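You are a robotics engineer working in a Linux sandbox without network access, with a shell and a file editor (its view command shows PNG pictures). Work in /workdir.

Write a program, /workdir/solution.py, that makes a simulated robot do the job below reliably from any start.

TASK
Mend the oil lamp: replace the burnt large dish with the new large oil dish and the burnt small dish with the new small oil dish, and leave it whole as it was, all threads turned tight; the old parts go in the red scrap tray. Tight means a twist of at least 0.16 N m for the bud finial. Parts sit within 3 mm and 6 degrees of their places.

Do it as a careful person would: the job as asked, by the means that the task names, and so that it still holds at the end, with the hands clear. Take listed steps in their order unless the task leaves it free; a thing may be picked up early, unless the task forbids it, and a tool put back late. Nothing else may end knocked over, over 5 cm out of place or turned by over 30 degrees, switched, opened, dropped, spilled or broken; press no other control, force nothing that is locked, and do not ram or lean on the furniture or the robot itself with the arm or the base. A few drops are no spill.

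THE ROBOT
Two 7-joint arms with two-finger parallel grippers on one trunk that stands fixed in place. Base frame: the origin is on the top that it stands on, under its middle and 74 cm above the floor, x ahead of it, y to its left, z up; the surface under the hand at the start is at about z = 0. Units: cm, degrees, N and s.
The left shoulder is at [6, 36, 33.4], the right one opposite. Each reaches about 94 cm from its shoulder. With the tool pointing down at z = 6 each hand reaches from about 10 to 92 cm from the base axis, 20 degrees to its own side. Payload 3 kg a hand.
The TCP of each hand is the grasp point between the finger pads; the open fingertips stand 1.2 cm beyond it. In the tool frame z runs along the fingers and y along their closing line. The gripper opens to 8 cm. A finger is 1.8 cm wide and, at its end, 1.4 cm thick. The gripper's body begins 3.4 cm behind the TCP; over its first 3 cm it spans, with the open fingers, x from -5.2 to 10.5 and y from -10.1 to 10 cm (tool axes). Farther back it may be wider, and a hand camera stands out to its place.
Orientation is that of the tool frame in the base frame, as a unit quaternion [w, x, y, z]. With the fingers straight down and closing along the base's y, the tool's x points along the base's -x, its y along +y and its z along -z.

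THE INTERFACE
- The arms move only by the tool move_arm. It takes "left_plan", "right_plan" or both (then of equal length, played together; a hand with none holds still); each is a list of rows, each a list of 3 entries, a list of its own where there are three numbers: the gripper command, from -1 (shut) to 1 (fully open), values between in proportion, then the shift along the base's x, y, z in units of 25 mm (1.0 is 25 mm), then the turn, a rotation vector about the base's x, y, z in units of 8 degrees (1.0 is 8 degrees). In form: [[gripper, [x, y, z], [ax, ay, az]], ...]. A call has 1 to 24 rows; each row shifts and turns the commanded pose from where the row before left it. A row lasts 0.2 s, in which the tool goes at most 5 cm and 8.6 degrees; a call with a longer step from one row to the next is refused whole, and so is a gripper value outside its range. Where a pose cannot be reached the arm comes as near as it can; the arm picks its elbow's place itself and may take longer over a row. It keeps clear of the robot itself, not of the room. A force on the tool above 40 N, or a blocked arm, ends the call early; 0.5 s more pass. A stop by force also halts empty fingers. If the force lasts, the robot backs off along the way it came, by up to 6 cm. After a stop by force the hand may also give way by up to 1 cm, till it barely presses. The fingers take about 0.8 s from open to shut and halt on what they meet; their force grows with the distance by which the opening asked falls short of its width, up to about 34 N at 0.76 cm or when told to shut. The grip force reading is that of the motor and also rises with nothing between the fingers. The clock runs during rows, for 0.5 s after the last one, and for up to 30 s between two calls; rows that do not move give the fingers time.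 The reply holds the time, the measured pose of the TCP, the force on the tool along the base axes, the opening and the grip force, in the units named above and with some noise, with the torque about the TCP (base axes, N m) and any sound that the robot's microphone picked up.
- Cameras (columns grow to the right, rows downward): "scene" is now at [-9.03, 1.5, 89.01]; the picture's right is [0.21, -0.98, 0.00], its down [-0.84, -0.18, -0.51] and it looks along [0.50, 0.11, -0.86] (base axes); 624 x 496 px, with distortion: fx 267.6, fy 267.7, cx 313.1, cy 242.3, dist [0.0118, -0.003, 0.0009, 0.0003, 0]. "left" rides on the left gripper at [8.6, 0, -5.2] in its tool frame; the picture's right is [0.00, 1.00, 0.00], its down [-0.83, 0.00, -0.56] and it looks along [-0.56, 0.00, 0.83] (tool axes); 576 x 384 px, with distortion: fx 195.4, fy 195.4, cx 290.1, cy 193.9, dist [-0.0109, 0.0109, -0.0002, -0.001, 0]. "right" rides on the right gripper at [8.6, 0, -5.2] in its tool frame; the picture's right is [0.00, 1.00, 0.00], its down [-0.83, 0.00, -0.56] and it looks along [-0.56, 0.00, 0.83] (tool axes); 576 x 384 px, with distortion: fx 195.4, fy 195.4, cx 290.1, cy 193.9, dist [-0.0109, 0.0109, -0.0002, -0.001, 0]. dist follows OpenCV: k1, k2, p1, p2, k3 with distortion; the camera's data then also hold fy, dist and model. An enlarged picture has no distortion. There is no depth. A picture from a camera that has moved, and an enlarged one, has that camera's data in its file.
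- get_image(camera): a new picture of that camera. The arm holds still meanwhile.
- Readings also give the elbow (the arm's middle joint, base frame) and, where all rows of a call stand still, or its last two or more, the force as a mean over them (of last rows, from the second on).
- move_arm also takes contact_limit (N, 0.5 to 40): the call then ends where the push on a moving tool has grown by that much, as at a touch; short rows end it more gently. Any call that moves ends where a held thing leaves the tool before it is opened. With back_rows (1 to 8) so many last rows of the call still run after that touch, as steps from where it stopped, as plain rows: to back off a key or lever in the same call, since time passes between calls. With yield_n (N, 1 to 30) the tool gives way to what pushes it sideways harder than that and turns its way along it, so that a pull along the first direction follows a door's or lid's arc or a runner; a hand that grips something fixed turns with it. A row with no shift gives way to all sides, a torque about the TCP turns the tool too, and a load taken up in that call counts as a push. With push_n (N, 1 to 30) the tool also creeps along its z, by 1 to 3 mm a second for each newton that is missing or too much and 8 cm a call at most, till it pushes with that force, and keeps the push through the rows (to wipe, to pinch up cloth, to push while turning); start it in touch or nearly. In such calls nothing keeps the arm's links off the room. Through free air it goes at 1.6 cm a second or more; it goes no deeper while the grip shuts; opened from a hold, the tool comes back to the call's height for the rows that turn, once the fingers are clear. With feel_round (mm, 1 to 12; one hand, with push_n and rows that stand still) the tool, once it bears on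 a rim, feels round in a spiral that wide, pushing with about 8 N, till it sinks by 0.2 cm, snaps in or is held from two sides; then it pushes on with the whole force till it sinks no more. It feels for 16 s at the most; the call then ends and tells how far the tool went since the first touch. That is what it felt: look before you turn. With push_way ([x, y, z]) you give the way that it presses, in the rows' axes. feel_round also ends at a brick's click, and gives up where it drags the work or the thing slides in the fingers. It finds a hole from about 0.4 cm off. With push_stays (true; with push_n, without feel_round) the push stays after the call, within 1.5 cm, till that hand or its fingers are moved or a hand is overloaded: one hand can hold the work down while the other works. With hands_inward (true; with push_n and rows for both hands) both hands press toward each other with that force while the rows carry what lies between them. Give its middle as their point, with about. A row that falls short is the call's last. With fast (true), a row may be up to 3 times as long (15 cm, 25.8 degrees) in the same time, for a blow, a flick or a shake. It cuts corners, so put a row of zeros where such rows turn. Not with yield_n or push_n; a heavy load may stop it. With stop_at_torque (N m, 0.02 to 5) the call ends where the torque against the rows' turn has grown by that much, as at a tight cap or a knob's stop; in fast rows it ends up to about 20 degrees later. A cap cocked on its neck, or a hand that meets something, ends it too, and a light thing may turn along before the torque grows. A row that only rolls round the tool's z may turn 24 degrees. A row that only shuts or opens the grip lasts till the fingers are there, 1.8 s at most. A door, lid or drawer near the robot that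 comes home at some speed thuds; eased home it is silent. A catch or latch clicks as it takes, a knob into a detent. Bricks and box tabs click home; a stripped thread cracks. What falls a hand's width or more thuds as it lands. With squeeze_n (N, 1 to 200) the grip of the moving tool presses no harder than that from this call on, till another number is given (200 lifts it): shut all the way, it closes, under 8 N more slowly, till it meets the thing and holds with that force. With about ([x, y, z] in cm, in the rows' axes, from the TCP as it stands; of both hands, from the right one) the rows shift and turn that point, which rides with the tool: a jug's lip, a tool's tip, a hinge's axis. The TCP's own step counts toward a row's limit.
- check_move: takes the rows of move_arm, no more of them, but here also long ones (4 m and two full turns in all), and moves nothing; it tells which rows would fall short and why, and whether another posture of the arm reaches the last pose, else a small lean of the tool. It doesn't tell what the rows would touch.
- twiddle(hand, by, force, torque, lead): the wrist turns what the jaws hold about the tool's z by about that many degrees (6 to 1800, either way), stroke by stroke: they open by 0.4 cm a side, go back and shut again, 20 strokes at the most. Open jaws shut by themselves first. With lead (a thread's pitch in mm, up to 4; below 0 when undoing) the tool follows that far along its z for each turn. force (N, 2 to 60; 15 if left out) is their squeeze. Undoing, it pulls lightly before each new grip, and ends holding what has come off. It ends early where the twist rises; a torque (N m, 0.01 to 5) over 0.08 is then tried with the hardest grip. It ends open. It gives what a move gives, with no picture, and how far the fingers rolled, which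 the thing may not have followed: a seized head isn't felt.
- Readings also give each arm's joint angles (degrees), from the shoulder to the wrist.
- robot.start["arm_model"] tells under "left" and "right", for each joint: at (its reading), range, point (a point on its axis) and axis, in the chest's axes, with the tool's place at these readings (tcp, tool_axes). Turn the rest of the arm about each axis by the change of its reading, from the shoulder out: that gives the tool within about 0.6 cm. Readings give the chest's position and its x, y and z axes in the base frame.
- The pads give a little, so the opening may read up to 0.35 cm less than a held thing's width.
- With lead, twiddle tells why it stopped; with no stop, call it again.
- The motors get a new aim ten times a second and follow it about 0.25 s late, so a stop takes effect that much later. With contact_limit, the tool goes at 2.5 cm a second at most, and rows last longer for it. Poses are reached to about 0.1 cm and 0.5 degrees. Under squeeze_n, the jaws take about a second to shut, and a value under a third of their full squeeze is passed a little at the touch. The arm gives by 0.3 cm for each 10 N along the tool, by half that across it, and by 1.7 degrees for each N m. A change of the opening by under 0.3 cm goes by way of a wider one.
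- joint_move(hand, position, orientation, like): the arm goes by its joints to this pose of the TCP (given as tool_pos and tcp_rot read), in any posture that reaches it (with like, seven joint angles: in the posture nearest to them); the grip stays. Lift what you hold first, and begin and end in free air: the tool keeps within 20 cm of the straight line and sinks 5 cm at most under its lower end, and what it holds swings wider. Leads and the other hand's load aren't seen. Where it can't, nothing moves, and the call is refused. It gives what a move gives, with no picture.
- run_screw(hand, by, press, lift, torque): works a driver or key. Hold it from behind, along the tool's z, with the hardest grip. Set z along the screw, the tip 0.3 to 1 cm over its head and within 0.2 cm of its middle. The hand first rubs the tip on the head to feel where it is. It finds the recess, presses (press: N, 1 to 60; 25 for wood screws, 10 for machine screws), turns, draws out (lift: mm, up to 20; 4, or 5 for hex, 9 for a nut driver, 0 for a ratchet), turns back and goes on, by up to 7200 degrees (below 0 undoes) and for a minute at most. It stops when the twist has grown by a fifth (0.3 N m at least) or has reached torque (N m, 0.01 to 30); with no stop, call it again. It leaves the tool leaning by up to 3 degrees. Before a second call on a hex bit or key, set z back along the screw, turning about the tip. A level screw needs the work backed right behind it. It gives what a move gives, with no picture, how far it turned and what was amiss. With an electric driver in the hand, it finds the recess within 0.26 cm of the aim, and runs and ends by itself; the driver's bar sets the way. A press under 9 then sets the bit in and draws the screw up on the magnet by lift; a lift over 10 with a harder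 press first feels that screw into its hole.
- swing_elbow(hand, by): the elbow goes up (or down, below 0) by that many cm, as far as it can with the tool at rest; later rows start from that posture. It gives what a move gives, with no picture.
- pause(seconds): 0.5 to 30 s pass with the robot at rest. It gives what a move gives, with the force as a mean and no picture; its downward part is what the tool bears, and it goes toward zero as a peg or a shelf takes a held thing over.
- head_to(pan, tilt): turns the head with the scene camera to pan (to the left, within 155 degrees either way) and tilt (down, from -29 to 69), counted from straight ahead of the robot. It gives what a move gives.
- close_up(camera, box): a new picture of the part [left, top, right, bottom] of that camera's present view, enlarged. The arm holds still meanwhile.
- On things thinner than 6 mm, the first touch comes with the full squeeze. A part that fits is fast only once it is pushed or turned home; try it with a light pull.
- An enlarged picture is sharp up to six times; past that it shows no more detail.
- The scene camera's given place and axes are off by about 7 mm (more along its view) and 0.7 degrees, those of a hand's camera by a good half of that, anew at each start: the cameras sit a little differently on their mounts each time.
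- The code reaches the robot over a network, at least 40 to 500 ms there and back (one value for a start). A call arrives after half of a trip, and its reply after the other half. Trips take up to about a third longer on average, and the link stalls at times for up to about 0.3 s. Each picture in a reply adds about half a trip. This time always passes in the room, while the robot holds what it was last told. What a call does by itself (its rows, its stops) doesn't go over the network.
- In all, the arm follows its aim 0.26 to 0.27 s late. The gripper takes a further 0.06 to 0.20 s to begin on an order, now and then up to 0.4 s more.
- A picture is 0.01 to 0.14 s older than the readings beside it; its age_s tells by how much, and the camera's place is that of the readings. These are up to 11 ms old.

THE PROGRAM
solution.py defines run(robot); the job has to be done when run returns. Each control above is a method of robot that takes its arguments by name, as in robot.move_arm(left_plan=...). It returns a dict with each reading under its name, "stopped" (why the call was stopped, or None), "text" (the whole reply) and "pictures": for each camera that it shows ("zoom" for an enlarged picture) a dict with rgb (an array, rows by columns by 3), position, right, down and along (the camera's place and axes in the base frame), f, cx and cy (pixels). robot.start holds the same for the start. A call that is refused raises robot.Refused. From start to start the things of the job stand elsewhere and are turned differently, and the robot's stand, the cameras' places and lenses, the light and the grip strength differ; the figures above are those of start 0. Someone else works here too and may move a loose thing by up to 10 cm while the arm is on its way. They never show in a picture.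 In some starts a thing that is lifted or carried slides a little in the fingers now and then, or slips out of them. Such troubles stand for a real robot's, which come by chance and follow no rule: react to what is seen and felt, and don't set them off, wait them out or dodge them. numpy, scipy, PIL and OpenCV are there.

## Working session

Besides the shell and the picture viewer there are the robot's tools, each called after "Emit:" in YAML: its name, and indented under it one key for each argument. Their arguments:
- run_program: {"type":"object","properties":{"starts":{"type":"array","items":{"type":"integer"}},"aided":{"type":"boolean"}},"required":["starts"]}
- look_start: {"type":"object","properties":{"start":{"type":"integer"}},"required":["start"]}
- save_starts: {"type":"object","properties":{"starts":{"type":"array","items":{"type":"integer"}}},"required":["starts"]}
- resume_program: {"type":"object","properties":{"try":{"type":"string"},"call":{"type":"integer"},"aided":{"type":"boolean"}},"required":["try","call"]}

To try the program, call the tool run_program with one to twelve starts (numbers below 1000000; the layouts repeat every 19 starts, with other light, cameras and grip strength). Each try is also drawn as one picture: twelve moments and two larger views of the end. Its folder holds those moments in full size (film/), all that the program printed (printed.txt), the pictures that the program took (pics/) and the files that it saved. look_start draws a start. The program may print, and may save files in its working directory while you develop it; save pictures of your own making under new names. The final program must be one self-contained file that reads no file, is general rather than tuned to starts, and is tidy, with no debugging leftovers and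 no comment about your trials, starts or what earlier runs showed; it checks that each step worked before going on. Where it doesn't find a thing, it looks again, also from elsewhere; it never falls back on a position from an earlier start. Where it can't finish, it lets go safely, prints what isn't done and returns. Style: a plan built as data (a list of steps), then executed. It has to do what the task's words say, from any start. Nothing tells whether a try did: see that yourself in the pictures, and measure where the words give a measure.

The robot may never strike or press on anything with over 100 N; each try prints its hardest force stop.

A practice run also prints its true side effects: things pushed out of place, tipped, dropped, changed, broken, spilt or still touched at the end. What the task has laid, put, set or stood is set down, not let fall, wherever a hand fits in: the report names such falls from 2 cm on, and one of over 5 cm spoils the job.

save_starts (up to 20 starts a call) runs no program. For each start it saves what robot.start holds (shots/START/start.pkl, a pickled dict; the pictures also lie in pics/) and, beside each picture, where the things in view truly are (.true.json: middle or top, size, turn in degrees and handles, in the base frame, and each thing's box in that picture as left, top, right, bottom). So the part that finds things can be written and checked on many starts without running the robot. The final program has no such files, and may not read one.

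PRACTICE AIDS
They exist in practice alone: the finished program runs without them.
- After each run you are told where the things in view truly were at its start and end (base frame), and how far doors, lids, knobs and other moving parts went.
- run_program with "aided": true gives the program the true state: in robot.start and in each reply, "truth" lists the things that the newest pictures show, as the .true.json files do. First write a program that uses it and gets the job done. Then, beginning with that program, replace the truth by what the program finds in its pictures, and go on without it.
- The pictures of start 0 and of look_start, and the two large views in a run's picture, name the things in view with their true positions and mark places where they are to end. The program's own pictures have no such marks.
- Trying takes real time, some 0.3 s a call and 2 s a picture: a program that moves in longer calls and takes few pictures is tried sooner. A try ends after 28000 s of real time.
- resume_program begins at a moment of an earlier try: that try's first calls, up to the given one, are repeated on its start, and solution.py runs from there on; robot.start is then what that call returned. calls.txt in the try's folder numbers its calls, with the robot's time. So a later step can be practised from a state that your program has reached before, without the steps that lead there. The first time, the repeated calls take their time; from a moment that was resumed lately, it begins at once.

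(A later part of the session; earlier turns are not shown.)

```bash
cd /workdir/dev && cat p1_base.py p2_motion.py p2b_room.py
```

```text
"""Mend the oil lamp: swap its two burnt dishes for the new ones and screw the finial tight.

Lengths are in cm and angles in degrees. A pose is a 4 x 4 matrix in the base frame. A thing's
own frame has its origin in the middle of its underside and z up its axis; a dish's x points
at one of its five spouts.
"""
from dataclasses import dataclass, replace

import cv2
import numpy as np
from scipy import ndimage
from scipy.spatial.transform import Rotation


class Trouble(Exception):
    """Something did not work out as it should."""


# ---------------------------------------------------------------- geometry

X, Y, Z = np.eye(3)


def turn(axis, degrees):
    pose = np.eye(4)
    pose[:3, :3] = Rotation.from_rotvec(np.asarray(axis, float) * degrees, degrees=True).as_matrix()
    return pose


def shift(vector):
    pose = np.eye(4)
    pose[:len(vector), 3] = vector
    return pose


def upright(position, yaw=0.0):
    return shift(position) @ turn(Z, yaw)


def raised(pose, height):
    return shift(Z * height) @ pose


def inverse(pose):
    return np.linalg.inv(pose)


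def carry(pose, points):
    """The points, given in the frame of a pose (or of a stack of poses), in the outer frame."""
    return points @ np.swapaxes(pose[..., :3, :3], -1, -2) + pose[..., None, :3, 3]


def length(vectors):
    return np.linalg.norm(vectors, axis=-1)


def unit(vectors):
    return vectors / np.maximum(length(vectors), 1e-9)[..., None]


def wrap(degrees, period=360.0):
    return (degrees + period / 2) % period - period / 2


def bearing(vectors):
    return np.degrees(np.arctan2(vectors[..., 1], vectors[..., 0]))


def ring(radius, height, degrees):
    angles = np.radians(degrees)
    return np.stack(np.broadcast_arrays(radius * np.cos(angles), radius * np.sin(angles), height), -1)


def lean(pose):
    """How far the z axis of a pose is from pointing straight up."""
    return float(np.degrees(np.arccos(np.clip(pose[2, 2], -1, 1))))


def difference(start, end):
    """The shift and the rotation vector, in base axes, that lead from one pose to another."""
    rotation = Rotation.from_matrix(end[:3, :3] @ start[:3, :3].T)
    return end[:3, 3] - start[:3, 3], rotation.as_rotvec(degrees=True)


def nudged(pose, step, rotation):
    moved = turn(rotation, 1.0) @ pose
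    moved[:3, 3] = pose[:3, 3] + step
    return moved


def line(start, end, pace=4.0, turn_pace=8.0):
    """Evenly spaced poses from just after start up to end."""
    step, rotation = difference(start, end)
    count = max(1, int(np.ceil(max(length(step) / pace, length(rotation) / turn_pace))))
    return [nudged(start, step * k / count, rotation * k / count) for k in range(1, count + 1)]


FINGERS_DOWN = turn(Y, 180)
ROUND = np.arange(0, 360, 30.0)


# ---------------------------------------------------------------- the arms

# Balls (x, y, z, radius) in the tool frame that cover the hand, its camera and the wrist.
HAND_BALLS = np.array(
    [(x, y, -4.4, 1.0) for x in (-1.2, 1.2) for y in np.linspace(-9.2, 9.2, 15)]
    + [(0, y, -8.0, 3.2) for y in np.linspace(-7.2, 7.2, 7)]
    + [(-2.2, 0, -7.0, 3.2), (8.7, 0, -5.8, 2.4), (5.5, 0, -8.5, 2.5), (0, 6, -13.0, 3.0), (0, -6, -13.0, 3.0)]
    + [(0, 0, z, 5.0) for z in (-13, -17, -21, -25)])
FINGER_BALLS = np.array([(0, 0.7, 0.1, 1.0), (0, 0.7, -1.0, 1.0), (0, 1.3, -2.4, 1.3)]
                        + [(x, y, 1.1, 0.1) for x in (-0.8, 0.8) for y in (0.1, 1.3)])
# Balls that cover the links: the joint they are placed from, the joint whose axis runs along the link and
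# the way along it, the joint whose axis runs across the link and the way along that, and the radius.
SHOULDER_BALLS = [(1, 0, -7, 1, -4, 5.8), (1, 0, 0, 1, -7.5, 5.6), (1, 0, 0, 1, 0, 5.8), (1, 2, 0, 1, 7.5, 5.6),
                  (1, 2, 7, 1, 4, 5.8), (1, 2, 14, 1, 0, 6.5), (1, 2, 22, 1, 0, 7.0)]
FOREARM_BALLS = [(3, 2, 0, 3, 6, 8.0), (3, 2, 0, 3, -6, 8.0), (4, 4, -29, 5, 0, 8.5), (4, 4, -22, 5, 0, 7.5),
                 (4, 4, -17, 5, 5, 5.5), (4, 4, -9, 5, 8.3, 4.5), (4, 4, 0, 5, 8, 5.0), (4, 4, 0, 5, 0, 5.5)]
ROWS_PER_CALL = 24


class Chain:
    """The kinematics of one arm, with its elbow up."""

    def __init__(self, model, chest):
        self.readings = np.array(model["at"])
        self.limits = np.array(model["range"])
        self.points = np.array(model["point"]) + chest
        self.axes = unit(np.array(model["axis"]))
        self.tool = shift(np.array(model["tcp"]) + chest)
        self.tool[:3, :3] = np.array(model["tool_axes"]).T
        self.shoulder = self.points[0]
        self.sense = np.sign(self.axes[0, 2])

    def forward(self, angles):
        frame = np.tile(np.eye(4), (len(angles), 1, 1))
        points, axes = [], []
        for point, axis, change in zip(self.points, self.axes, (angles - self.readings).T):
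            points.append(frame[:, :3, :3] @ point + frame[:, :3, 3])
            axes.append(frame[:, :3, :3] @ axis)
            joint = np.tile(np.eye(4), (len(angles), 1, 1))
            joint[:, :3, :3] = Rotation.from_rotvec(np.outer(change, axis), degrees=True).as_matrix()
            joint[:, :3, 3] = point - joint[:, :3, :3] @ point
            frame = frame @ joint
        return np.stack(points, 1), np.stack(axes, 1), frame @ self.tool

    def spin(self, poses):
        """The tool's turn about the vertical, counted so that it lies in the wrist's range."""
        plain = poses @ FINGERS_DOWN
        spin = np.degrees(np.arctan2(plain[..., 1, 0] - plain[..., 0, 1], plain[..., 0, 0] + plain[..., 1, 1]))
        wrist = poses[..., :3, 3] - 20.0 * poses[..., :3, 2]
        middle = bearing(wrist - self.shoulder) - self.sense * self.limits[6].mean()
        return middle + wrap(spin - middle)

    def solve(self, poses, facing=None):
        """For each pose: the balls that cover the arm, how many degrees it is inside the easy range, its angles.

        The shoulder faces the given way, or else the wrist.
        """
        heading = bearing(poses[:, :3, 3] - 20.0 * poses[:, :3, 2] - self.shoulder)
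        angles = np.tile([0.0, -10.0, 0.0, 125.0, 0.0, 60.0, 0.0], (len(poses), 1))
        angles[:, 0] = self.sense * (heading if facing is None else facing)
        angles[:, 2] = self.sense * heading - angles[:, 0]
        angles[:, 6] = self.sense * (heading - self.spin(poses))
        for _ in range(12):
            points, axes, tool = self.forward(angles)
            twist = Rotation.from_matrix(poses[:, :3, :3] @ np.swapaxes(tool[:, :3, :3], 1, 2)).as_rotvec()
            error = np.hstack([poses[:, :3, 3] - tool[:, :3, 3], 20 * twist])
            slope = np.concatenate([np.cross(axes, tool[:, None, :3, 3] - points), 20 * axes], 2)
            slope[:, 2 if facing is None else 0] = 0
            normal = slope @ np.swapaxes(slope, 1, 2) + np.eye(7)
            change = np.degrees(np.linalg.solve(normal, slope @ error[..., None])[..., 0])
            angles += change / np.maximum(1, np.abs(change).max(1, keepdims=True) / 25)
        low = np.array([-120, -62, -100, 58, -85, 10, self.limits[6, 0] + 20])
        high = np.array([120, 85, 100, 167, 85, 150, self.limits[6, 1] - 20])
        ease = np.minimum(angles - low, high - angles).min(1)
        return link_balls(points, axes * self.sense), np.where(length(error) < 0.3, ease, -90.0), angles


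def link_balls(points, axes):
    """Balls that cover an arm from the shoulder to the wrist, from its joints' places and axes."""
    return np.stack([np.insert(points[:, joint] + way * axes[:, along] + side * axes[:, across], 3, radius, 1)
                     for joint, along, way, across, side, radius in SHOULDER_BALLS + FOREARM_BALLS], 1)


def placed_balls(poses, balls):
    centres = carry(poses, balls[:, :3])
    return np.concatenate([centres, np.broadcast_to(balls[:, 3:], centres.shape[:-1] + (1,))], -1)


def tool_balls(opening):
    finger = FINGER_BALLS + [0, opening / 2, 0, 0]
    return np.vstack([HAND_BALLS, finger, finger * [1, -1, 1, 1]])


class Arm:
    """One arm: its readings, the pose it was last told to take, and its plain moves."""

    def __init__(self, robot, name):
        self.robot, self.name = robot, name
        self.chain = Chain(robot.start["arm_model"][name], np.array(robot.start["chest position"]))
        self.read(robot.start)
        self.aim = self.pose
        self.opening = self.width
        self.load = None        # the part in the hand
        self.hold = None        # its pose in the tool frame
        self.grasp = None       # the Grip that holds it
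        self.shunned = []       # poses that did not work out

    def read(self, reply):
        w, x, y, z = reply[self.name + "_tcp_rot"]
        self.pose = shift(reply[self.name + "_tool_pos"])
        self.pose[:3, :3] = Rotation.from_quat([x, y, z, w]).as_matrix()
        self.force = np.array(reply.get(self.name + "_mean force", reply[self.name + "_wrist_force"]))
        self.moment = np.array(reply[self.name + "_moment"])  # DEV
        self.width = reply[self.name + "_grip_width"]
        self.angles = np.array(reply[self.name + "_joint angles"])
        self.clock = reply['clock']  # DEV
        if reply.get('stopped') or 'sound' in reply['text']: print('   STOP', self.name, self.clock, reply.get('stopped'), [l for l in reply['text'].split(chr(10)) if 'sound' in l])  # DEV
        return reply

    def balls(self):
        points, axes, _ = self.chain.forward(self.angles[None])
        return np.vstack([link_balls(points, axes * self.chain.sense)[0], placed_balls(self.pose, tool_balls(self.width))])

    def follow(self, poses, **options):
        """Go through the poses, one row each; return why the arm stopped early, or None."""
        for first in range(0, len(poses), ROWS_PER_CALL):
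            rows, jaws = [], float(np.clip(self.opening / 4 - 1, -1, 1))
            for pose in poses[first:first + ROWS_PER_CALL]:
                step, rotation = difference(self.aim, pose)
                rows.append([jaws, np.round(step / 2.5, 6).tolist(), np.round(rotation / 8, 6).tolist()])
                self.aim = pose
            reply = self.read(self.robot.move_arm(**{self.name + "_plan": rows}, **options))
            stopped = reply["stopped"] or "out of reach" * ("out of reach" in reply["text"])
            if self.load and ("left the tool" in stopped or self.width < self.grasp.thickness[0] / 2):
                raise Trouble(f"the {self.unload('lost').name} slipped out of the {self.name} hand")
            if stopped:
                self.aim = self.pose
                return stopped
        return None

    def unload(self, place):
        part, self.load = self.load, None
        part.pose, part.place = self.pose @ self.hold, place
        return part

    def go(self, pose, pace=3.0, **options):
        return self.follow(line(self.aim, pose, pace), **options)

    def rest(self, rows=2):
        return self.follow([self.aim] * rows)

    def settle(self, pose, within=0.025):
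        """Trim the commanded pose until the measured one is the pose asked for."""
        for _ in range(4):
            step, rotation = difference(self.pose, pose)
            if length(step) < within and length(rotation) < 12 * within:
                break
            self.follow(line(self.aim, nudged(self.aim, step, rotation)) + [nudged(self.aim, step, rotation)])

    def face(self, way):
        """Turn the shoulder's narrow side a certain way, with the hand staying where it is."""
        _, ease, angles = self.chain.solve(self.aim[None], way)
        if ease[0] > 0 and abs(angles[0, 0] - self.angles[0]) > 10:
            x, y, z, w = Rotation.from_matrix(self.aim[:3, :3]).as_quat().tolist()
            self.read(self.robot.joint_move(hand=self.name, position=self.aim[:3, 3].tolist(),
                                            orientation=[w, x, y, z], like=angles[0].tolist()))
            self.aim = self.pose

    def set_jaws(self, opening):
        self.opening = opening
        self.rest(1)


# ---------------------------------------------------------------- keeping clear

ELBOW_GIVE = 5.0    # an arm swings its forearm this far round the other's shoulder by itself


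def outside_cylinder(points, radius, height):
    over = np.stack([length(points[..., :2]) - radius, np.abs(points[..., 2] - height / 2) - height / 2], -1)
    return length(np.maximum(over, 0)) + np.minimum(over.max(-1), 0)


def outside_rod(points, start, end, radius):
    start, way = np.array(start, float), np.subtract(end, start)
    share = np.clip((points - start) @ way / (way @ way), 0, 1)
    return length(points - start - share[..., None] * way) - radius


def gap_between(balls, others):
    """For each stack of balls, the smallest gap to any of the other balls."""
    centres, other_centres = balls[..., :3], others[:, :3]
    squares = (centres ** 2).sum(-1)[..., None] + (other_centres ** 2).sum(-1) - 2 * centres @ other_centres.T
    return (np.sqrt(np.maximum(squares, 0)) - balls[..., 3:] - others[:, 3]).min((-1, -2))


def load_balls(shape, hold):
    radius, height = shape.bulk[0]
    if shape.rim:
        centres = np.vstack([ring(radius - 1.3, 1.2, np.arange(0, 360, 18)), ring(radius / 3, 1.2, ROUND[::2])])
        return placed_balls(hold, np.insert(centres, 3, 1.2, 1))
    return placed_balls(hold, np.array([(0, 0, z, radius) for z in (radius, height / 2)]))


class Room:
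    """What is known to stand round the arms, and how well poses and ways keep clear of it."""

    def __init__(self, arms, parts):
        self.arms, self.parts = arms, parts
        self.walls = []
        self.leaflet = None
        self.tray = None

    def other(self, arm):
        return next(each for each in self.arms if each is not arm)

    def known(self):
        return [part for part in self.parts if part.pose is not None and part.place not in ("hand", "lost")]

    def clearance(self, balls, ignored=()):
        """For each stack of balls, the room that is left beyond a safe margin."""
        points = balls[..., :3]
        gaps = [outside_rod(points, (0, 0, 0), (0, 0, 12), 6.5), outside_rod(points, (0, 0, 12), (-13, 0, 88), 5.5)]
        gaps += [distance - 3.0 - points @ way for way, distance in self.walls]
        for arm in self.arms:
            around = points - arm.chain.shoulder * [1, 1, 0]
            gaps += [outside_cylinder(around, *size) for size in ((10.5, 4), (8.5, 13), (7.5, 36))]
        if self.leaflet is not None:
            up, along, out = np.moveaxis(carry(inverse(self.leaflet @ LEAFLET_FACE), points), -1, 0)
            gaps.append(np.max([out, up - LEAFLET_HALF[0], np.abs(along) - LEAFLET_HALF[1]], 0) - 2.5)
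        if self.tray is not None:
            local = carry(inverse(self.tray), points)
            from_rim = (np.abs(local[..., :2]) - TRAY_HALF + 0.15).max(-1)
            gaps.append(np.hypot(from_rim, np.maximum(local[..., 2] - TRAY_HEIGHT + 0.2, 0)) - 0.7)
        for part in self.known():
            if part not in ignored:
                local = carry(inverse(part.pose), points)
                gaps += [outside_cylinder(local, *size) - 0.8 for size in part.shape.bulk]
        return (np.min(gaps, 0) - balls[..., 3]).min(-1)

    def comfort(self, arm, poses, opening=None, ignored=(), idle=None, loaded=False):
        """For each tool pose a mark up to 3: below 0 it is out of reach or too near to something."""
        poses = np.asarray(poses)
        links, ease, _ = arm.chain.solve(poses)
        balls = tool_balls(arm.width if opening is None else opening)
        if loaded:
            balls = np.vstack([balls, load_balls(arm.load.shape, arm.hold)])
        hand, forearm = placed_balls(poses, balls), links[:, len(SHOULDER_BALLS):]
        idle = self.other(arm).balls() if idle is None else idle
        yielding = idle - np.outer(np.arange(len(idle)) < 5, [0, 0, 0, ELBOW_GIVE])
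        gap = np.minimum(gap_between(hand, idle) - 2.0, gap_between(forearm, yielding))
        room = self.clearance(np.concatenate([hand, forearm], 1), ignored)
        over_table = 6 * (hand[..., 2] - 1.15 * hand[..., 3]).min(1)
        shunned = [0.2 + np.maximum(length(poses[:, :3, 3] - pose[:3, 3]) - 2, 0)
                   + np.maximum(8 * np.abs(poses - pose)[:, :3, :3].max((1, 2)) - 2, 0) for pose in arm.shunned]
        return np.min([room, gap, 0.8 + gap / 6, ease / 6, over_table, *shunned], 0).clip(None, 3)

    def route(self, arm, goal):
        """The lowest clear way to a pose: up to a height, across, and down from it."""
        best_mark, best = -0.5, None
        lowest = min(arm.aim[2, 3], goal[2, 3])
        if length(goal[:2, 3] - arm.aim[:2, 3]) > 6:
            lowest = max(lowest, 13)
        allowance = np.minimum(self.comfort(arm, [arm.aim, goal], loaded=arm.load is not None) - 1.0, 0)
        for height in [lowest] + [z for z in (13, 17, 21, 26, 32, 38, 45) if z > lowest + 1]:
            for reach in (None, 48, 39, 32):
                legs = travel(arm.chain, arm.aim, goal, height, reach)
                marks = self.comfort(arm, legs, loaded=arm.load is not None)
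                ends = np.exp(-np.arange(len(legs)) / 4)
                mark = (marks - np.minimum(allowance[0] * ends, allowance[1] * ends[::-1])).min()
                if mark > 0.7:
                    return legs
                if mark > best_mark + 0.1:
                    best_mark, best = mark, legs
        return best


def travel(chain, start, goal, height, reach):
    """Poses from start to goal by way of a height: straight across, or round the shoulder at a reach."""
    first, last = (raised(pose, max(0, height - pose[2, 3])) for pose in (start, goal))
    corners = (np.array([first[:3, 3], last[:3, 3]]) - chain.shoulder) * [1, 1, 0]
    if reach:
        corners = np.insert(corners, 1, ring(reach, 0, np.linspace(*bearing(corners), 7)[1:-1]), 0)
    gone = np.insert(np.cumsum(length(np.diff(corners, axis=0)) + 1e-6), 0, 0)
    spins = chain.spin(start), chain.spin(goal)
    plain = first @ turn(Z, spins[0])
    step, rotation = difference(plain, last @ turn(Z, spins[1]))
    count = int(max(np.hypot(gone[-1], step[2]) / 4.4, (length(rotation) + abs(spins[1] - spins[0])) / 7.8)) + 1
    shares = np.arange(count + 1) / count
    points = np.stack([np.interp(shares * gone[-1], gone, values) for values in corners.T], 1)
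    turns = bearing(points) + np.interp(shares, [0, 1], spins - bearing(points[[0, -1]]))
    legs = [nudged(plain, point - points[0] + Z * share * step[2], share * rotation) @ turn(Z, -spin)
            for share, point, spin in zip(shares, points, turns)] + [goal]
    return [pose for a, b in zip([start] + legs, legs) for pose in line(a, b, 4.8, 8.5)]
```

```bash
cd /workdir/dev && sed -n 1,400p p5_job.py
```

```text
# ---------------------------------------------------------------- the job

ENOUGH, BARELY = 0.5, -0.8      # marks of poses: good enough, and usable where nothing else is


@dataclass
class Way:
    """How an arm can take a part: by which grip, with which of its poses, how well, and where the other arm is."""
    arm: Arm
    grip: Grip
    pose: np.ndarray
    mark: float
    idle: np.ndarray


class Job:
    def __init__(self, robot):
        self.robot = robot
        self.arms = [Arm(robot, "left"), Arm(robot, "right")]
        self.eyes = {arm: Eye(robot, arm) for arm in self.arms}
        self.parts = {part.name: part for part in lamp_parts()}
        self.foot, self.finial = self.parts["foot"], self.parts["finial"]
        self.room = Room(self.arms, list(self.parts.values()))
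        self.spouts = None              # the way that the old dishes' spouts pointed
        self.spots = None               # bare places on the table
        self.scene_error = np.zeros(3)
        self.first_pictures = [Picture(robot.start["pictures"][camera]).sort_colours(self.robot_balls())
                               for camera in ("scene", "right")]

    def stack(self):
        return sorted((part for part in self.room.parts if part.place == "lamp"), key=lambda part: part.seat)

    # ------------------------------------------------------------ getting about

    def travel_to(self, arm, goal, insist=True):
        way = self.room.route(arm, goal)
        if way is None and insist:
            self.make_way_for(arm, [arm.aim[:3, 3], goal[:3, 3]])
            way = self.room.route(arm, goal)
        stopped = arm.follow(way + [goal]) if way else "no way is clear"
        if stopped:
            arm.shunned.append(goal)
            raise Trouble(f"the {arm.name} hand did not arrive: {stopped}")

    def resting_pose(self, idle, places):
        """How an arm keeps out of the way while the other works at these places: pose, balls, shoulder's way."""
        worker = self.room.other(idle)
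        shoulder, outward = idle.chain.shoulder * [1, 1, 0], -idle.chain.sense
        places = np.array([*places, (places[0] + worker.chain.shoulder + X * 40) / 2]) * [1, 1, 0]
        nearest = min(places - shoulder, key=length)
        facing = bearing(nearest) + outward * 20 if length(nearest) < 27 else None
        work = np.array([upright(place + Z * z) @ FINGERS_DOWN for place in places for z in (5, 14, 22)])
        links, ease, _ = worker.chain.solve(work)
        busy = np.vstack([links[ease > -90].reshape(-1, 4),
                          [(*place[:2], z, 5.0) for place in places for z in (26, 33, 40, 47)]])
        poses = np.array([upright(shoulder + ring(reach, z, outward * heading), outward * heading) @ FINGERS_DOWN
                          for reach, z in ((42, 36), (36, 36), (31, 42))
                          for heading in range(-30, 81, 10)])
        links, ease, _ = idle.chain.solve(poses, facing)
        usable = (ease > 0) & (self.room.comfort(idle, poses, idle=np.array([[0, 0, -99.0, 0]])) > 0.25)
        balls = np.concatenate([links, placed_balls(poses, tool_balls(idle.width))], 1)
        poses, balls = np.concatenate([[idle.aim], poses[usable]]), np.concatenate([[idle.balls()], balls[usable]])
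        marks = (np.minimum(gap_between(balls[:, len(SHOULDER_BALLS):], busy), 20)
                 - 0.04 * length(poses[:, :3, 3] - idle.aim[:3, 3]))
        marks[0] += 2 if idle.aim[2, 3] > 30 and facing is None else -99
        return poses[marks.argmax()], balls[marks.argmax()], facing

    def make_way_for(self, arm, places):
        idle = self.room.other(arm)
        pose, _, facing = self.resting_pose(idle, places)
        if not np.allclose(pose, idle.aim, atol=0.5):
            self.travel_to(idle, pose, False)
        if facing is not None:
            idle.face(facing)

    def withdraw(self):
        for arm in sorted(self.arms, key=lambda arm: arm.aim[2, 3] > 30):
            arm.opening = 4.0
            pose = self.resting_pose(arm, [(x, 0, 0) for x in (25, 45, 65)])[0]
            if arm.aim[2, 3] < 30 or self.room.route(arm, pose):
                self.travel_to(arm, pose)

    # ------------------------------------------------------------ looking round

    def align_cameras(self):
        for arm, eye in self.eyes.items():
            arm.set_jaws(8.0)
            if not eye.align():
                self.withdraw()
                raise Trouble(f"the {arm.name} camera does not make out its fingers")

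    def robot_balls(self):
        columns = [(*arm.chain.shoulder[:2], z, 8.0) for arm in self.arms for z in (4, 14, 24)]
        return np.vstack([arm.balls() for arm in self.arms] + [columns]) + [0, 0, 0, 2.5]

    def overviews(self, known=()):
        """Pictures of the table, one after the other: from the head, then from the hands at many places."""
        self.withdraw()
        picture = Picture(self.robot.get_image(camera="scene")["pictures"]["scene"])
        picture.pose[:3, 3] -= self.scene_error
        yield picture.sort_colours(self.robot_balls(), known)
        for heading, facing in ((35, 180), (0, 180), (-35, 0), (-35, 180), (-65, 90), (10, 0)):
            for arm in self.arms:
                outward = -arm.chain.sense
                place = arm.chain.shoulder * [1, 1, 0] + ring(40, 36, outward * heading)
                pose = upright(place, outward * (heading - facing)) @ FINGERS_DOWN
                if self.room.comfort(arm, [pose])[0] > 0.25 and self.room.route(arm, pose):
                    self.travel_to(arm, pose)
                    yield self.eyes[arm].wide().sort_colours(self.robot_balls(), known)

    def on_open_table(self, points, margin=4.0):
        free = np.all([points @ way < distance - margin for way, distance in self.room.walls], 0)
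        if self.room.leaflet is not None:
            x, y, _ = carry(inverse(self.room.leaflet), points).T
            free &= (x < LEAFLET_FRONT) | (np.abs(y) > LEAFLET_HALF[1])
        return free

    def note_walls(self, pictures):
        """The back wall, and the side wall, which is beyond the arms and as far off as the back wall is seen to go."""
        back = next(filter(None, map(spot_wall, pictures)), None)
        if back:
            side, balls = np.cross(back[0], Z), self.robot_balls()
            ends = [wall_end(picture, *back) for picture in pictures] + [(balls[:, :3] @ side + balls[:, 3]).max()]
            self.room.walls = [back, (side, max(ends) + 2)]

    def note_places(self, found):
        self.room.leaflet, self.room.tray = found["leaflet"], found["tray"]
        for part in self.room.parts:
            if part.name in found:
                part.pose = found[part.name]
            elif "lamp" in found:
                part.pose = raised(found["lamp"], part.seat)

    def spot(self, picture, name):
        """The pose of a thing, if the picture shows it well enough."""
        if name == "leaflet":
            pattern, yaws, enough = leaflet_pattern(), bearing(self.room.walls[0][0]) + span(35, 5), 0.68
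        elif name == "tray":
            pattern, yaws, enough = tray_pattern(), range(0, 180, 10), 0.65
        elif name == "lamp":
            pattern, yaws, enough = lamp_pattern(), [0], 0.7
        else:
            pattern, yaws, enough = part_pattern(self.parts[name]), [0], 0.85
        score, pose = spot_pattern(picture, pattern, yaws, self.on_open_table)
        print('   spot', name, round(score, 2), pose[:2, 3], round(bearing(pose[:3, 0])))  # DEV
        return {name: pose} if score > enough else {}

    def survey(self):
        """Find the walls, the leaflet, the tray, the lamp, the new dishes and bare places to put things."""
        room, missing = self.room, ["leaflet", "tray", "lamp", "new large dish", "new small dish"]
        found, from_head, pictures = {}, None, []
        self.note_walls(self.first_pictures)
        for picture in self.overviews():
            pictures.append(picture)
            self.note_walls(pictures[:1] + self.first_pictures + pictures[1:])
            for name in missing if room.walls else ():
                room.leaflet = found.get("leaflet")
                found.update(self.spot(picture, name))
            missing = [name for name in missing if name not in found]
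            from_head = set(found) if from_head is None else from_head
            if not missing:
                break
        else:
            raise Trouble("not found: " + ", ".join(missing))
        self.note_places(found)
        self.calibrate(self.screwing_arm())
        self.spouts = bearing(self.parts["burnt large dish"].pose[:3, 0])
        error = (found.pop("lamp")[:3, 3] - self.foot.pose[:3, 3]) * ("lamp" in from_head)
        self.scene_error = error * (length(error) < 4)
        self.note_places({name: shift(-self.scene_error * (name in from_head)) @ pose for name, pose in found.items()})
        room.walls = [(way, distance - self.scene_error @ way) for way, distance in room.walls]
        spots = grid(np.arange(9, 66, 3), np.arange(-69, 61, 3), [0])
        around = spots[:, None] + np.vstack([ring(3, 0, ROUND), ring(8, 0, ROUND)])
        bare = np.any([picture.colour_at("wood", around) > 0 for picture in pictures], 0).mean(1) > 0.9
        self.spots = spots[bare & self.on_open_table(spots)]

    def viewpoints(self, arm, point):
        """The tool poses that the arm can take to look at a point."""
        sights = unit(grid([-0.45, 0, 0.45], [-0.3, 0.05], [1]))
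        places = carry(self.eyes[arm].mount, np.vstack([20 * sights, 28 * sights]))
        poses = np.array([upright(point, spin) @ FINGERS_DOWN @ shift(-place) for spin in ROUND for place in places])
        idle = self.resting_pose(self.room.other(arm), [point])[1]
        return poses[self.room.comfort(arm, poses, idle=idle) > 0.9]

    def look_round(self, arm, points):
        """Four views of the points, from sides and distances that tell the most about them and the camera."""
        eye, point = self.eyes[arm], (points.min(0) + points.max(0)) / 2
        self.make_way_for(arm, [point])
        poses, chosen, knowledge = self.viewpoints(arm, point), [], np.eye(9) / 30
        if len(poses) < 4:
            raise Trouble(f"the {arm.name} hand has no room to look round")
        axes, sights = (poses @ eye.mount)[:, :3, :3], point - (poses @ eye.mount)[:, :3, 3]
        swings = np.radians(np.cross(axes, sights[..., None], axis=1))
        terms = np.concatenate([np.broadcast_to(np.eye(3), axes.shape), axes, swings], 2)
        gains = np.swapaxes(terms, 1, 2) @ terms
        for _ in range(4):
            chosen.append(np.linalg.det(knowledge + gains).argmax())
            knowledge += gains[chosen[-1]]
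        spins, views = arm.chain.spin(poses[chosen]), []
        for pose in poses[chosen][np.argsort(spins * (spins.mean() - arm.chain.spin(arm.aim)))]:
            self.travel_to(arm, pose)
            arm.rest(1)
            views.append(eye.close(points))
        return views

    def calibrate(self, arm):
        """Look round the lamp, to measure both it and how the hand's camera is turned."""
        parts, eye = self.stack(), self.eyes[arm]
        within = 1.2 if self.foot.measured else 4.0 if self.spouts is None else 11.0
        views = self.look_round(arm, np.vstack([hull for part in parts for hull in part.hulls(0.6 * within)]))
        poses = [part.pose for part in parts]
        error = camera_error(views, parts, within)
        print('   camera', arm.name, *difference(np.eye(4), error), [round(support([view], parts, parts), 2) for view in views])  # DEV
        report(views[0], parts, parts)  # DEV
        eye.calibrated = support(views, parts, parts) > BORNE_OUT
        for part, pose in zip(parts, poses):
            part.pose, part.measured = (part.pose, True) if eye.calibrated else (pose, False)
        if not eye.calibrated:
            raise Trouble("the views of the lamp do not agree")
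        eye.error = eye.error @ error

    def look(self, arm, part):
        """Measure a part, together with the whole lamp if it is on that. Return the view."""
        parts, scene = self.stack() if part.place == "lamp" else [part], self.room.known()
        if arm.load:
            arm.load.pose = arm.pose @ arm.hold
            scene.append(arm.load)
        eye = self.eyes[arm]
        view = eye.measure_loose(part, scene) if part.place == "loose" else eye.measure_standing(parts, scene)
        if view is None or part is not self.foot and support([view], [part], scene) < BORNE_OUT:
            part.place = part.place if part is self.foot else "lost"
            raise Trouble(f"the {part.name} is not where it should be")
        return view

    def note_found(self, part, pose):
        """Note whether a part that was found stands in the tray, on the table or on the lamp, or lies loose."""
        if part.shape is STEM and lean(pose) > 90:
            pose = pose @ shift(Z * STEM.height) @ turn(X, 180)     # its ends are alike
        position, place, level = pose[:3, 3], "table", 0.0
        if np.all(np.abs(carry(inverse(self.room.tray), position[None])[0, :2]) < TRAY_HALF):
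            place, level = "tray", TRAY_FLOOR
        elif length(position[:2] - self.foot.pose[:2, 3]) < 0.3 and not part.shape.rim:
            place, level = "lamp", np.clip(position[2], part.seat, part.seat + THREAD_LENGTH * (part is self.finial))
        part.place, part.pose, part.measured = "loose", pose, True
        if lean(pose) < 4 and abs(position[2] - level) < 0.25:
            part.place, part.pose = place, upright([*position[:2], level], bearing(pose[:3, 0]))

    def leads(self, part):
        """Places where a lost part may be, each with how far round it to search, the likeliest first."""
        last, known = part.middle(), self.room.known()
        for count, picture in enumerate(self.overviews(known)):
            score, pose = spot_pattern(picture, part_pattern(part), allowed=lambda points: self.on_open_table(points, 0)
                                       & (length(points - last * [1, 1, 0]) < (200 if count else 30)))
            print('   lead', round(score, 2), pose[:2, 3], 'last', last)  # DEV
            if score > 0.6:
                yield pose[:3, 3], 4.8
            if count == 0:
                yield last, 9.0
                yield from ((each.middle(), each.shape.radius + 3) for each in known
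                            if each.shape.radius > 3 and length((each.middle() - last)[:2]) < 25)

    def find(self, part):
        """Search for a part that was dropped or moved, and measure how it lies."""
        searched, known = [], self.room.known()
        for point, within in self.leads(part):
            point = point * [1, 1, 0]
            sights = {arm: len(self.viewpoints(arm, point + 3 * Z)) for arm in self.arms}
            arm = max(sights, key=sights.get)
            if sights[arm] < 4 or any(length(point - place) + within < reach + 2 for place, reach in searched):
                continue
            searched.append((point, within))
            places = point + grid(span(within, 0.6), span(within, 0.6), np.arange(0.1, 13, 0.6))
            borne = [each.shape.distance(carry(inverse(each.pose), places)) < 1.2 for each in known]
            places = places[np.any(borne + [places[:, 2] < 1], 0)]
            views = self.look_round(arm, (places[:, None] + ring(part.shape.radius, 2, ROUND[::3])).reshape(-1, 3))
            guess = replace(part, place="loose", measured=True)
            locate_loose(views, guess, known, places)
            dump_find(views, guess, known, places)  # DEV
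            if support(views, [guess], known + [guess]) > BORNE_OUT and all(
                    length(each.middle() - guess.middle()) > 0.3 for each in known):
                self.note_found(part, guess.pose)
                return
        raise Trouble(f"the {part.name} is nowhere to be seen")

    # ------------------------------------------------------------ choosing hand, grip and place

    @staticmethod
    def lift_for(pose):
        """How far a part is lifted from a pose, or held over it: clear of the rod, if it is on the lamp."""
        return max(5.0, ROD_TOP + 2.0 - pose[2, 3]) if pose[2, 3] > 3 else 5.0

    def work_marks(self, arm, part, pose, tools, opening, idle=None, ignored=()):
        """Marks for tool poses that take or set a part at the height of a pose."""
        ignored = [part, *ignored] + (self.stack() if pose[2, 3] > 3 else [])
        both = np.concatenate([tools, raised(tools, self.lift_for(pose))])
        return self.room.comfort(arm, both, opening, ignored, idle).reshape(2, -1).min(0)

    def ways(self, part, choices, goal):
        """For each arm and each of the grips, the best way to take a part."""
        others = [each for each in self.room.known() if each is not part and part.place == "loose"]
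        for arm in self.arms:
            idle = self.resting_pose(self.room.other(arm), [part.pose[:3, 3], goal])[1]
            for grip in choices:
                tools = part.pose @ grip.poses
                marks = self.work_marks(arm, part, part.pose, tools, grip.opening, idle, others)
                balls = placed_balls(tools, tool_balls(grip.opening))
                for each in others:
                    gaps = each.shape.distance(carry(inverse(each.pose), balls[..., :3])) - 0.75 * balls[..., 3]
                    marks = np.minimum(marks, 2 * gaps.min(1))
                failures = sum(length((pose[:3, 3] - part.middle())[:2]) < 8 for pose in arm.shunned)
                marks = np.minimum(marks, marks / 3 ** failures)
                best = (np.minimum(marks, 2) - np.abs(arm.chain.spin(tools) - arm.chain.spin(arm.aim)) / 1000).argmax()
                yield Way(arm, grip, grip.poses[best], marks[best], idle)

    def setting_marks(self, part, way, poses):
        return self.work_marks(way.arm, part, poses[0], poses @ way.pose, way.grip.opening, way.idle)

    def free_spots(self, part):
        """Bare places on the table, each with its distance from whatever else is there."""
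        room = self.room.clearance(np.insert(self.spots + Z, 3, part.shape.radius, 1)[:, None], [part])
        room = np.min([room, length(self.spots - self.foot.pose[:3, 3]) - 13]
                      + [length(self.spots - arm.chain.shoulder * [1, 1, 0]) - 22 for arm in self.arms], 0)
        if not (room > 2).any():
            raise Trouble(f"there is no room on the table for the {part.name}")
        return self.spots[room > 2], room[room > 2]

    def targets(self, part, destination, spot=None):
        """Poses in which a part may be left at a destination, each with how welcome it is."""
        radius, yaws, posture = part.shape.radius, ROUND, np.eye(4)
        if destination == "lamp":
            places, welcome = [self.foot.pose[:3, 3] + Z * part.seat], 0.0
            yaws = self.spouts + SPOUT_SPACING * np.arange(5) if part.shape.rim else ROUND
        elif destination == "tray":
            half_x, half_y = TRAY_HALF - radius - 1.0
            places = carry(self.room.tray, grid(np.linspace(-half_x, half_x, 3), [-half_y, half_y], [TRAY_FLOOR]))
            gaps = np.min([length(places - other.pose[:3, 3]) - radius - other.shape.radius
                           for other in self.room.known() if other is not part], 0)
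            free = gaps >= min(0.2, gaps.max())
            places, welcome, yaws = places[free], np.minimum(gaps[free], 2) / 4, np.arange(0, 360, 15)
        elif spot is not None:
            places, welcome = [spot], 0.0
        else:
            places, room = self.free_spots(part)
            welcome = np.minimum(room, 11) / 4 - length(places - self.foot.pose[:3, 3]) / 30
        if destination == "loose":
            posture = shift([-part.shape.height / 2, 0, radius - 0.05]) @ turn(Y, 90)
        poses = np.array([upright(place, yaw) @ posture for place in places for yaw in yaws])
        return poses, np.repeat(welcome, len(yaws))

    def goal_place(self, destination):
        return (self.room.tray if destination == "tray" else self.foot.pose)[:3, 3]

    def relays(self, part, firsts, lasts):
        """For each first way, the best spot from which one of the last ways can go on: (mark, way, place, spot)."""
        spots, room = self.free_spots(part)
        poses, onward = self.targets(part, "table")[0], np.full(len(spots), -9.0)
        for way, mark in lasts:
            if mark > BARELY:
                marks = self.setting_marks(part, way, poses).reshape(len(spots), -1)
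                any_yaw = np.min([np.roll(marks, k, 1) for k in range(3)], 0).max(1)
                onward = np.maximum(onward, np.minimum(any_yaw, mark))
        distances = length(spots - part.pose[:3, 3])
        welcome = np.minimum(room, 8) / 16 - distances / 400 - (distances < 4)
        for way in sorted(firsts, key=lambda way: -way.mark)[:10]:
            marks = np.minimum(self.setting_marks(part, way, poses).reshape(len(spots), -1).max(1), onward)
            best = (np.minimum(marks, 1.5) + welcome).argmax()
            yield min(way.mark, marks[best]) - 0.05, way, "table", spots[best]

    def choose(self, part, destination):
        """How to move a part: the way to take it, where to leave it, and on which spot of the table.

        Where no usual grip can both take it and bring it there, it is left where one can go on.
        """
        poses, goal = self.targets(part, destination)[0], self.goal_place(destination)
        usual = list(self.ways(part, grips(part.shape), goal))
        arms = [self.screwing_arm()] if part is self.finial and destination == "lamp" else self.arms
        lasts = [(way, self.setting_marks(part, way, poses).max()) for way in usual if way.arm in arms]
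        choices = [(min(way.mark, mark), way, destination, None) for way, mark in lasts]
        if max(choice[0] for choice in choices) < ENOUGH:
            choices += self.relays(part, [way for way in usual if way.mark > BARELY], lasts)
        if max(choice[0] for choice in choices) < ENOUGH:
            unusual = [way for way in self.ways(part, grips(part.shape, True), goal) if way.mark > BARELY]
            choices += self.relays(part, unusual, lasts)
            if not part.shape.rim:
                choices += [(min(way.mark, 0.1 + way.mark / 50), way, "loose", None) for way in unusual]
        mark, *best = max(choices, key=lambda choice: (min(choice[0], 1.2), self.eyes[choice[1].arm].calibrated, choice[0]))
        if mark < BARELY:
            raise Trouble(f"no hand can bring the {part.name} to the {destination}")
        return best

    def choose_target(self, arm, destination, spot):
        part = arm.load
        poses, welcome = self.targets(part, destination, spot)
        if destination == "loose":
            poses = poses @ turn(Z, -bearing(arm.hold[2, :3]))
        tools = poses @ inverse(arm.hold)
        marks = self.work_marks(arm, part, poses[0], tools, arm.grasp.opening)
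        if marks.max() < BARELY:
```

```bash
cd /workdir/dev && sed -n 400,743p p5_job.py
```

```text
        if marks.max() < BARELY:
            raise Trouble(f"the {arm.name} hand cannot set the {part.name} down at the {destination}")
        if part is self.finial and destination == "lamp":
            turning = np.abs(arm.chain.spin(tools) - self.stroke(arm)[1]) / 30
        else:
            turning = np.abs(arm.chain.spin(tools) - arm.chain.spin(arm.aim)) / 400
        merit = np.minimum(marks, 2) + np.minimum(marks, 0.5) * 20 + welcome - turning
        for _ in range(6):
            best = merit.argmax()
            if self.room.route(arm, raised(tools[best], self.lift_for(poses[best]))):
                break
            merit[length(tools[:, :3, 3] - tools[best, :3, 3]) < 4] -= 5
        return poses[best]

    # ------------------------------------------------------------ taking and setting down

    def take(self, part, way):
        """Pick a part up, unless a close look shows that it lies otherwise than was thought."""
        arm, lift, planned = way.arm, self.lift_for(part.pose), part.pose @ way.pose
        arm.opening = way.grip.opening
        self.travel_to(arm, raised(planned, lift))
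        self.look(arm, part)
        tool = part.pose @ way.pose
        if length(tool[:3, 3] - planned[:3, 3]) > 0.7:
            return
        near = tool @ shift(-2.2 * Z)
        stopped = arm.follow(line(arm.aim, near, 2.0) + [near]) or arm.go(tool, 0.4, contact_limit=6)
        show(arm, 'at grip', stopped)  # DEV
        if length(tool[:3, 3] - arm.pose[:3, 3]) < 0.5:
            if not stopped:
                arm.settle(tool, 0.06)
            arm.set_jaws(0)
        if not way.grip.thickness[0] < arm.width < way.grip.thickness[1]:
            arm.shunned.append(tool)
            raise Trouble(f"the {arm.name} hand did not get hold of the {part.name}")
        arm.load, arm.hold, arm.grasp, part.place = part, inverse(arm.pose) @ part.pose, way.grip, "hand"
        away = (part.middle() - self.foot.middle()) * [1, 1, 0]
        overhang = LARGE_DISH.radius + max(part.shape.radius, 3) - length(away)
        if overhang > 0 and part.middle()[2] < 4 and len(self.stack()) > 1:
            arm.go(shift(unit(away) * overhang + Z) @ arm.aim, 0.5, contact_limit=10)
        stopped = arm.go(raised(arm.aim, lift), 1.0)
        if stopped:
            raise Trouble(f"the {part.name} did not come up: {stopped}")
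        self.eyes[arm].measure_load()

    def lower(self, arm, height, push, fine=0.7):
        """Bring the TCP down to a height, giving way sideways, until the load rests. The last part goes slowly."""
        stuck = 0
        for _ in range(12):
            before = arm.pose[2, 3]
            levels = [before]
            while levels[-1] > height:
                levels.append(levels[-1] - (0.45 if levels[-1] > height + fine + 0.45 else 0.12))
            stopped = arm.follow([raised(arm.aim, level - before) for level in levels[1:]], contact_limit=push)
            show(arm, f'lower {arm.pose[2,3]-height:.2f}', stopped)  # DEV
            stuck = stuck + 1 if arm.pose[2, 3] > before - 0.08 else 0
            if not stopped or stuck == 2 or arm.pose[2, 3] < height + fine - 0.15:
                break
            arm.rest(3)
            sideways = arm.force * [1, 1, 0]
            if length(sideways) > 0.8:
                arm.go(shift(unit(sideways) * (0.03 + length(sideways) / 70)) @ arm.aim)

    def thread_on(self, arm, tool):
        """Bring the load's hole over the tip of the rod and a little way down it."""
        level = raised(tool, ROD_TOP - arm.load.seat)
        over = raised(level, 0.25)
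        arm.follow(line(arm.aim, raised(level, 1.5)) + [over, over])
        arm.settle(over, 0.04)
        if arm.load is not self.finial:
            self.lower(arm, level[2, 3] - 0.7, 3.5, 0.3)
            if arm.pose[2, 3] > level[2, 3] - 0.4:
                raise Trouble(f"the {arm.load.name} does not go over the rod")

    def let_go(self, arm, place):
        part = arm.unload(place)
        arm.aim = arm.pose
        above, back = raised(arm.aim, self.lift_for(part.pose)), arm.aim @ shift(-2.2 * Z)
        arm.set_jaws(arm.grasp.opening)
        arm.follow(line(arm.aim, back, 0.8) + line(back, above, 2.0) + [above])

    def look_at_tray(self, arm):
        arm.load.pose = arm.pose @ arm.hold
        picture = self.eyes[arm].wide().sort_colours(self.robot_balls(), self.room.known() + [arm.load])
        place, yaw = self.room.tray[:3, 3], bearing(self.room.tray[:3, 0])
        score, pose = spot_pattern(picture, tray_pattern(), yaw + span(20, 10), lambda at: length(at - place) < 14)
        before = match(picture, tray_pattern(), np.array([[*place[:2], yaw]]))[0]
        report_tray(picture, self.room.tray, pose, before, score)  # DEV
        if score > max(0.3, before + 0.03):
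            self.room.tray = pose

    def put(self, arm, destination, spot):
        part, on_lamp = arm.load, destination == "lamp"
        pose = self.choose_target(arm, destination, spot)
        if destination == "tray":
            self.travel_to(arm, raised(pose, 12) @ inverse(arm.hold))
            self.look_at_tray(arm)
            pose = self.choose_target(arm, destination, spot)
        self.travel_to(arm, raised(pose, self.lift_for(pose)) @ inverse(arm.hold))
        if on_lamp:
            self.look(arm, self.foot)
            pose[:2, 3] = self.foot.pose[:2, 3]
        self.eyes[arm].measure_load(on_lamp)
        tool = pose @ inverse(arm.hold)
        if on_lamp:
            self.thread_on(arm, tool)
        else:
            arm.go(raised(tool, 3.0))
        rise = THREAD_LENGTH if on_lamp and part is self.finial else 0.0
        self.lower(arm, tool[2, 3] + rise - 0.35, 8 if on_lamp and part.shape is STEM else 3.5)
        if arm.pose[2, 3] > tool[2, 3] + rise + (0.12 if rise else 0.4):
            arm.shunned += [] if on_lamp else [tool]
            raise Trouble(f"the {part.name} does not go all the way down")
        if rise:
            self.roll_to(arm, self.stroke(arm)[0], True, stop_at_torque=0.12)
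        self.let_go(arm, destination)
        if destination != "loose":
            place = self.foot.pose[:2, 3] if on_lamp else part.pose[:2, 3]
            part.pose = upright([*place, pose[2, 3] + rise], bearing(part.pose[:3, 0]))
        self.look(arm, part)

    def move(self, name, destination):
        part = self.parts[name]
        for _ in range(10):
            if part.place == destination:
                return
            if not self.foot.measured:
                self.set_aside()
                self.calibrate(self.screwing_arm())
            if part.place == "lost":
                self.find(part)
                continue
            arm, stop, spot = next((arm for arm in self.arms if arm.load is part), None), destination, None
            if arm is None:
                way, stop, spot = self.choose(part, destination)
                arm = way.arm
                print(name, arm.name, stop, spot, round(way.mark, 2))  # DEV
                if stop == "lamp" and not self.eyes[arm].calibrated and len(self.viewpoints(arm, self.foot.middle())) > 20:
                    self.calibrate(arm)
                self.make_way_for(arm, [part.pose[:3, 3], self.goal_place(stop) if spot is None else spot])
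                self.take(part, way)
            if arm.load:
                self.put(arm, stop, spot)
        raise Trouble(f"the {name} has not come to the {destination}")

    # ------------------------------------------------------------ the thread

    def on_finial(self, spin, rise):
        """The tool's pose on the finial, when that stands rise over its seat."""
        return upright(self.foot.pose[:3, 3] + Z * (self.finial.seat + FINIAL.grip[1] + rise), spin) @ FINGERS_DOWN

    def spin_range(self, arm, idle=None):
        """The widest range of spins, as (least, most, mark), through which the tool can turn on the finial."""
        middle = bearing(self.foot.pose[:3, 3] - arm.chain.shoulder) - arm.chain.sense * arm.chain.limits[6].mean()
        spins = middle + span(140, 5)
        marks = self.room.comfort(arm, [self.on_finial(spin, 0) for spin in spins], FINIAL.opening, self.stack(), idle)
        runs, count = ndimage.label(marks > 0)
        if not count:
            return middle, middle, -1.0
        longest = runs == np.bincount(runs)[1:].argmax() + 1
        return spins[longest][0], spins[longest][-1], marks[longest].max()

    def screwing_arm(self):
        """The arm that has the most room to turn the finial."""
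        def room_to_turn(arm):
            least, most, mark = self.spin_range(arm, self.resting_pose(self.room.other(arm), [self.foot.middle()])[1])
            return (most - least) * min(mark, 1.0) + 30 * self.eyes[arm].calibrated
        return max(self.arms, key=room_to_turn)

    def stroke(self, arm):
        """The least and the most spin of a stroke. It is a whole number of the finial's eight sides long."""
        least, most, _ = self.spin_range(arm)
        stroke = (most - least) // 45 * 45
        if stroke < 45:
            raise Trouble("there is no room to turn the finial")
        return (least + most - stroke) / 2, (least + most + stroke) / 2

    def roll_to(self, arm, spin, along_thread=False, **options):
        start, change = arm.aim, spin - arm.chain.spin(arm.aim)
        turns = np.linspace(0, change, int(abs(change) / (20 if along_thread else 23)) + 2)[1:]
        lead = THREAD_PITCH / 360 * along_thread
        return arm.follow([raised(start, lead * angle) @ turn(Z, -angle) for angle in turns], **options)

    def finial_rise(self, arm):
        """Look how far the finial stands over its seat."""
        view, scene = self.look(arm, self.foot), self.room.known()
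        seated = raised(self.foot.pose, self.finial.seat)
        self.finial.pose = search([view], self.finial, [seated], grid([0], [0], np.arange(-0.2, 1, 0.05)), 0.1)[0][1]
        fit([view], [self.finial], scene, [Freedom([self.finial], (0.02, 0.02, 0.2, 0, 0, 0))], (0.1, 0.06, 0.06))
        report(view, [self.finial], scene)  # DEV
        if support([view], [self.finial], scene) < BORNE_OUT:
            self.finial.place = "lost"
            raise Trouble("the finial does not stand on the rod")
        return self.finial.pose[2, 3] - self.finial.seat

    def reach_finial(self):
        """Bring the open hand round the finial. Return the arm, the ends of its stroke and the finial's rise."""
        arm = self.screwing_arm()
        if not self.eyes[arm].calibrated or not self.foot.measured:
            self.calibrate(arm)
        self.make_way_for(arm, [self.foot.middle()])
        arm.opening, spin = FINIAL.opening, np.clip(arm.chain.spin(arm.aim), *self.stroke(arm))
        self.travel_to(arm, self.on_finial(spin, 5.5))
        rise = self.finial_rise(arm)
        stopped = arm.go(self.on_finial(spin, 4.5)) or arm.go(self.on_finial(spin, rise), 0.5, contact_limit=6)
        if stopped:
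            raise Trouble(f"the {arm.name} hand did not get round the finial: {stopped}")
        return arm, *self.stroke(arm), rise

    def grip_finial(self, arm, spin, rise):
        """Open the hand, turn it back to a spin and shut it on the finial."""
        arm.set_jaws(FINIAL.opening)
        self.roll_to(arm, spin)
        arm.settle(self.on_finial(spin, rise), 0.1)
        arm.aim = arm.pose
        arm.set_jaws(0)
        if not FINIAL.thickness[0] < arm.width < FINIAL.thickness[1]:
            raise Trouble(f"the {arm.name} hand did not get hold of the finial")

    def unscrew(self):
        """Undo the finial stroke by stroke, until a light pull lifts it off."""
        if self.finial.place != "lamp":
            return
        arm, least, most, first = self.reach_finial()
        lead = THREAD_PITCH * (most - least) / 360
        for rise in np.arange(first, THREAD_LENGTH + 0.4, lead):
            self.grip_finial(arm, least, min(rise, THREAD_LENGTH))
            stopped = self.roll_to(arm, most, True)
            show(arm, f'undo {rise:.2f}', stopped)  # DEV
            if stopped:
                raise Trouble(f"the finial does not turn: {stopped}")
            if rise + lead > THREAD_LENGTH - 0.1:
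                before = arm.aim
                self.finial.pose[2, 3] = self.finial.seat + THREAD_LENGTH
                hold = inverse(arm.pose) @ self.finial.pose
                if not arm.go(raised(before, 0.6), 0.1, contact_limit=3.5):
                    arm.load, arm.hold, arm.grasp, self.finial.place = self.finial, hold, grips(FINIAL)[0], "hand"
                    arm.go(raised(arm.aim, 4), 1.0)
                    self.eyes[arm].measure_load()
                    return
                arm.go(before)
        raise Trouble("the finial does not come off")

    def tighten(self):
        """Turn the finial down until it seats, then to the torque; check that it is both down and tight."""
        self.move("finial", "lamp")
        arm, least, most, first = self.reach_finial()
        for rise in np.arange(first, -0.3, -THREAD_PITCH * (most - least) / 360):
            self.grip_finial(arm, most, max(rise, 0))
            stopped = self.roll_to(arm, least, True, stop_at_torque=0.12)
            show(arm, f'do {rise:.2f}', stopped)  # DEV
            if stopped and rise < 0.25:
                break
        reply = arm.read(self.robot.twiddle(hand=arm.name, by=180, force=30, torque=TIGHT, lead=10 * THREAD_PITCH))
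        print(reply['text'][reply['text'].index('head pan'):])  # DEV
        arm.aim = arm.pose
        arm.set_jaws(FINIAL.opening)
        arm.go(raised(arm.aim, 5.5), 1.5)
        self.finial.pose[2, 3] = self.finial.seat + max(rise, 0)
        rise = self.finial_rise(arm)
        if rise > max(0.3, first - 0.1):
            self.unscrew()
        if rise > 0.2 or "torque asked" not in (reply["stopped"] or ""):
            raise Trouble("the finial is not yet down and tight")

    # ------------------------------------------------------------ the end, and mishaps

    def inspect(self):
        """See from the head that the old dishes are still in the tray, and leave the hands clear."""
        picture = next(self.overviews())
        for part in self.room.parts:
            if part.colour == "dark":
                print('   inspect', part.name, picture.colour_at("red", carry(part.pose, ring(2.0, 1.0, ROUND))).mean())  # DEV
                if picture.colour_at("red", carry(part.pose, ring(2.0, 1.0, ROUND))).mean() > 0.3:
                    part.place = "lost"
                self.move(part.name, "tray")
        self.withdraw()

    def back_off(self):
        """Open empty hands and lift low ones."""
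        for arm in self.arms:
            arm.aim = arm.pose
            if arm.load is None and arm.opening == 0:
                arm.set_jaws(arm.width + 1.0)
            if arm.aim[2, 3] < 18:
                near_lamp = length(arm.aim[:2, 3] - self.foot.pose[:2, 3]) < 8
                arm.go(raised(arm.aim, 19 - arm.aim[2, 3] if near_lamp else 5), 0.5, contact_limit=15)

    def set_aside(self):
        """Set down by touch whatever a hand holds, to be looked at and taken anew."""
        for arm in self.arms:
            if arm.load:
                pose = self.choose_target(arm, "table", None)
                self.travel_to(arm, raised(pose, 6) @ inverse(arm.hold))
                self.lower(arm, 1.0, 3.5)
                self.let_go(arm, "lost")
                self.eyes[arm].calibrated = False

    def perform(self, action, arguments):
        """Try a step until it has worked; after each mishap back off, and after every second one begin afresh."""
        for attempt in range(ATTEMPTS):
            try:
                if attempt:
                    self.back_off()
                if attempt and attempt % 2 == 0:
                    self.set_aside()
                action(self, *arguments)
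                return True
            except (Trouble, self.robot.Refused) as trouble:
                print("Trouble:", trouble)
        return False

    def give_up(self):
        self.back_off()
        self.set_aside()
        self.withdraw()


ATTEMPTS = 8
PLAN = [
    ("see how the hand cameras sit", Job.align_cameras, ()),
    ("find the lamp, the new dishes and the tray", Job.survey, ()),
    ("unscrew the finial", Job.unscrew, ()),
    ("stand the finial aside", Job.move, ("finial", "table")),
    ("put the burnt small dish in the tray", Job.move, ("burnt small dish", "tray")),
    ("stand the stem aside", Job.move, ("stem", "table")),
    ("put the burnt large dish in the tray", Job.move, ("burnt large dish", "tray")),
    ("fit the new large dish", Job.move, ("new large dish", "lamp")),
    ("fit the stem", Job.move, ("stem", "lamp")),
    ("fit the new small dish", Job.move, ("new small dish", "lamp")),
    ("screw the finial on tight", Job.tighten, ()),
    ("check the tray and draw the hands back", Job.inspect, ()),
]


def run(robot):
    job = Job(robot)
    for number, (title, action, arguments) in enumerate(PLAN):
        print('==', title, job.arms[0].clock, job.arms[1].clock)  # DEV
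        if not job.perform(action, arguments):
            job.perform(Job.give_up, ())
            print("Not done:", "; ".join(step[0] for step in PLAN[number:]))
            return
    print("The lamp is mended.")
```

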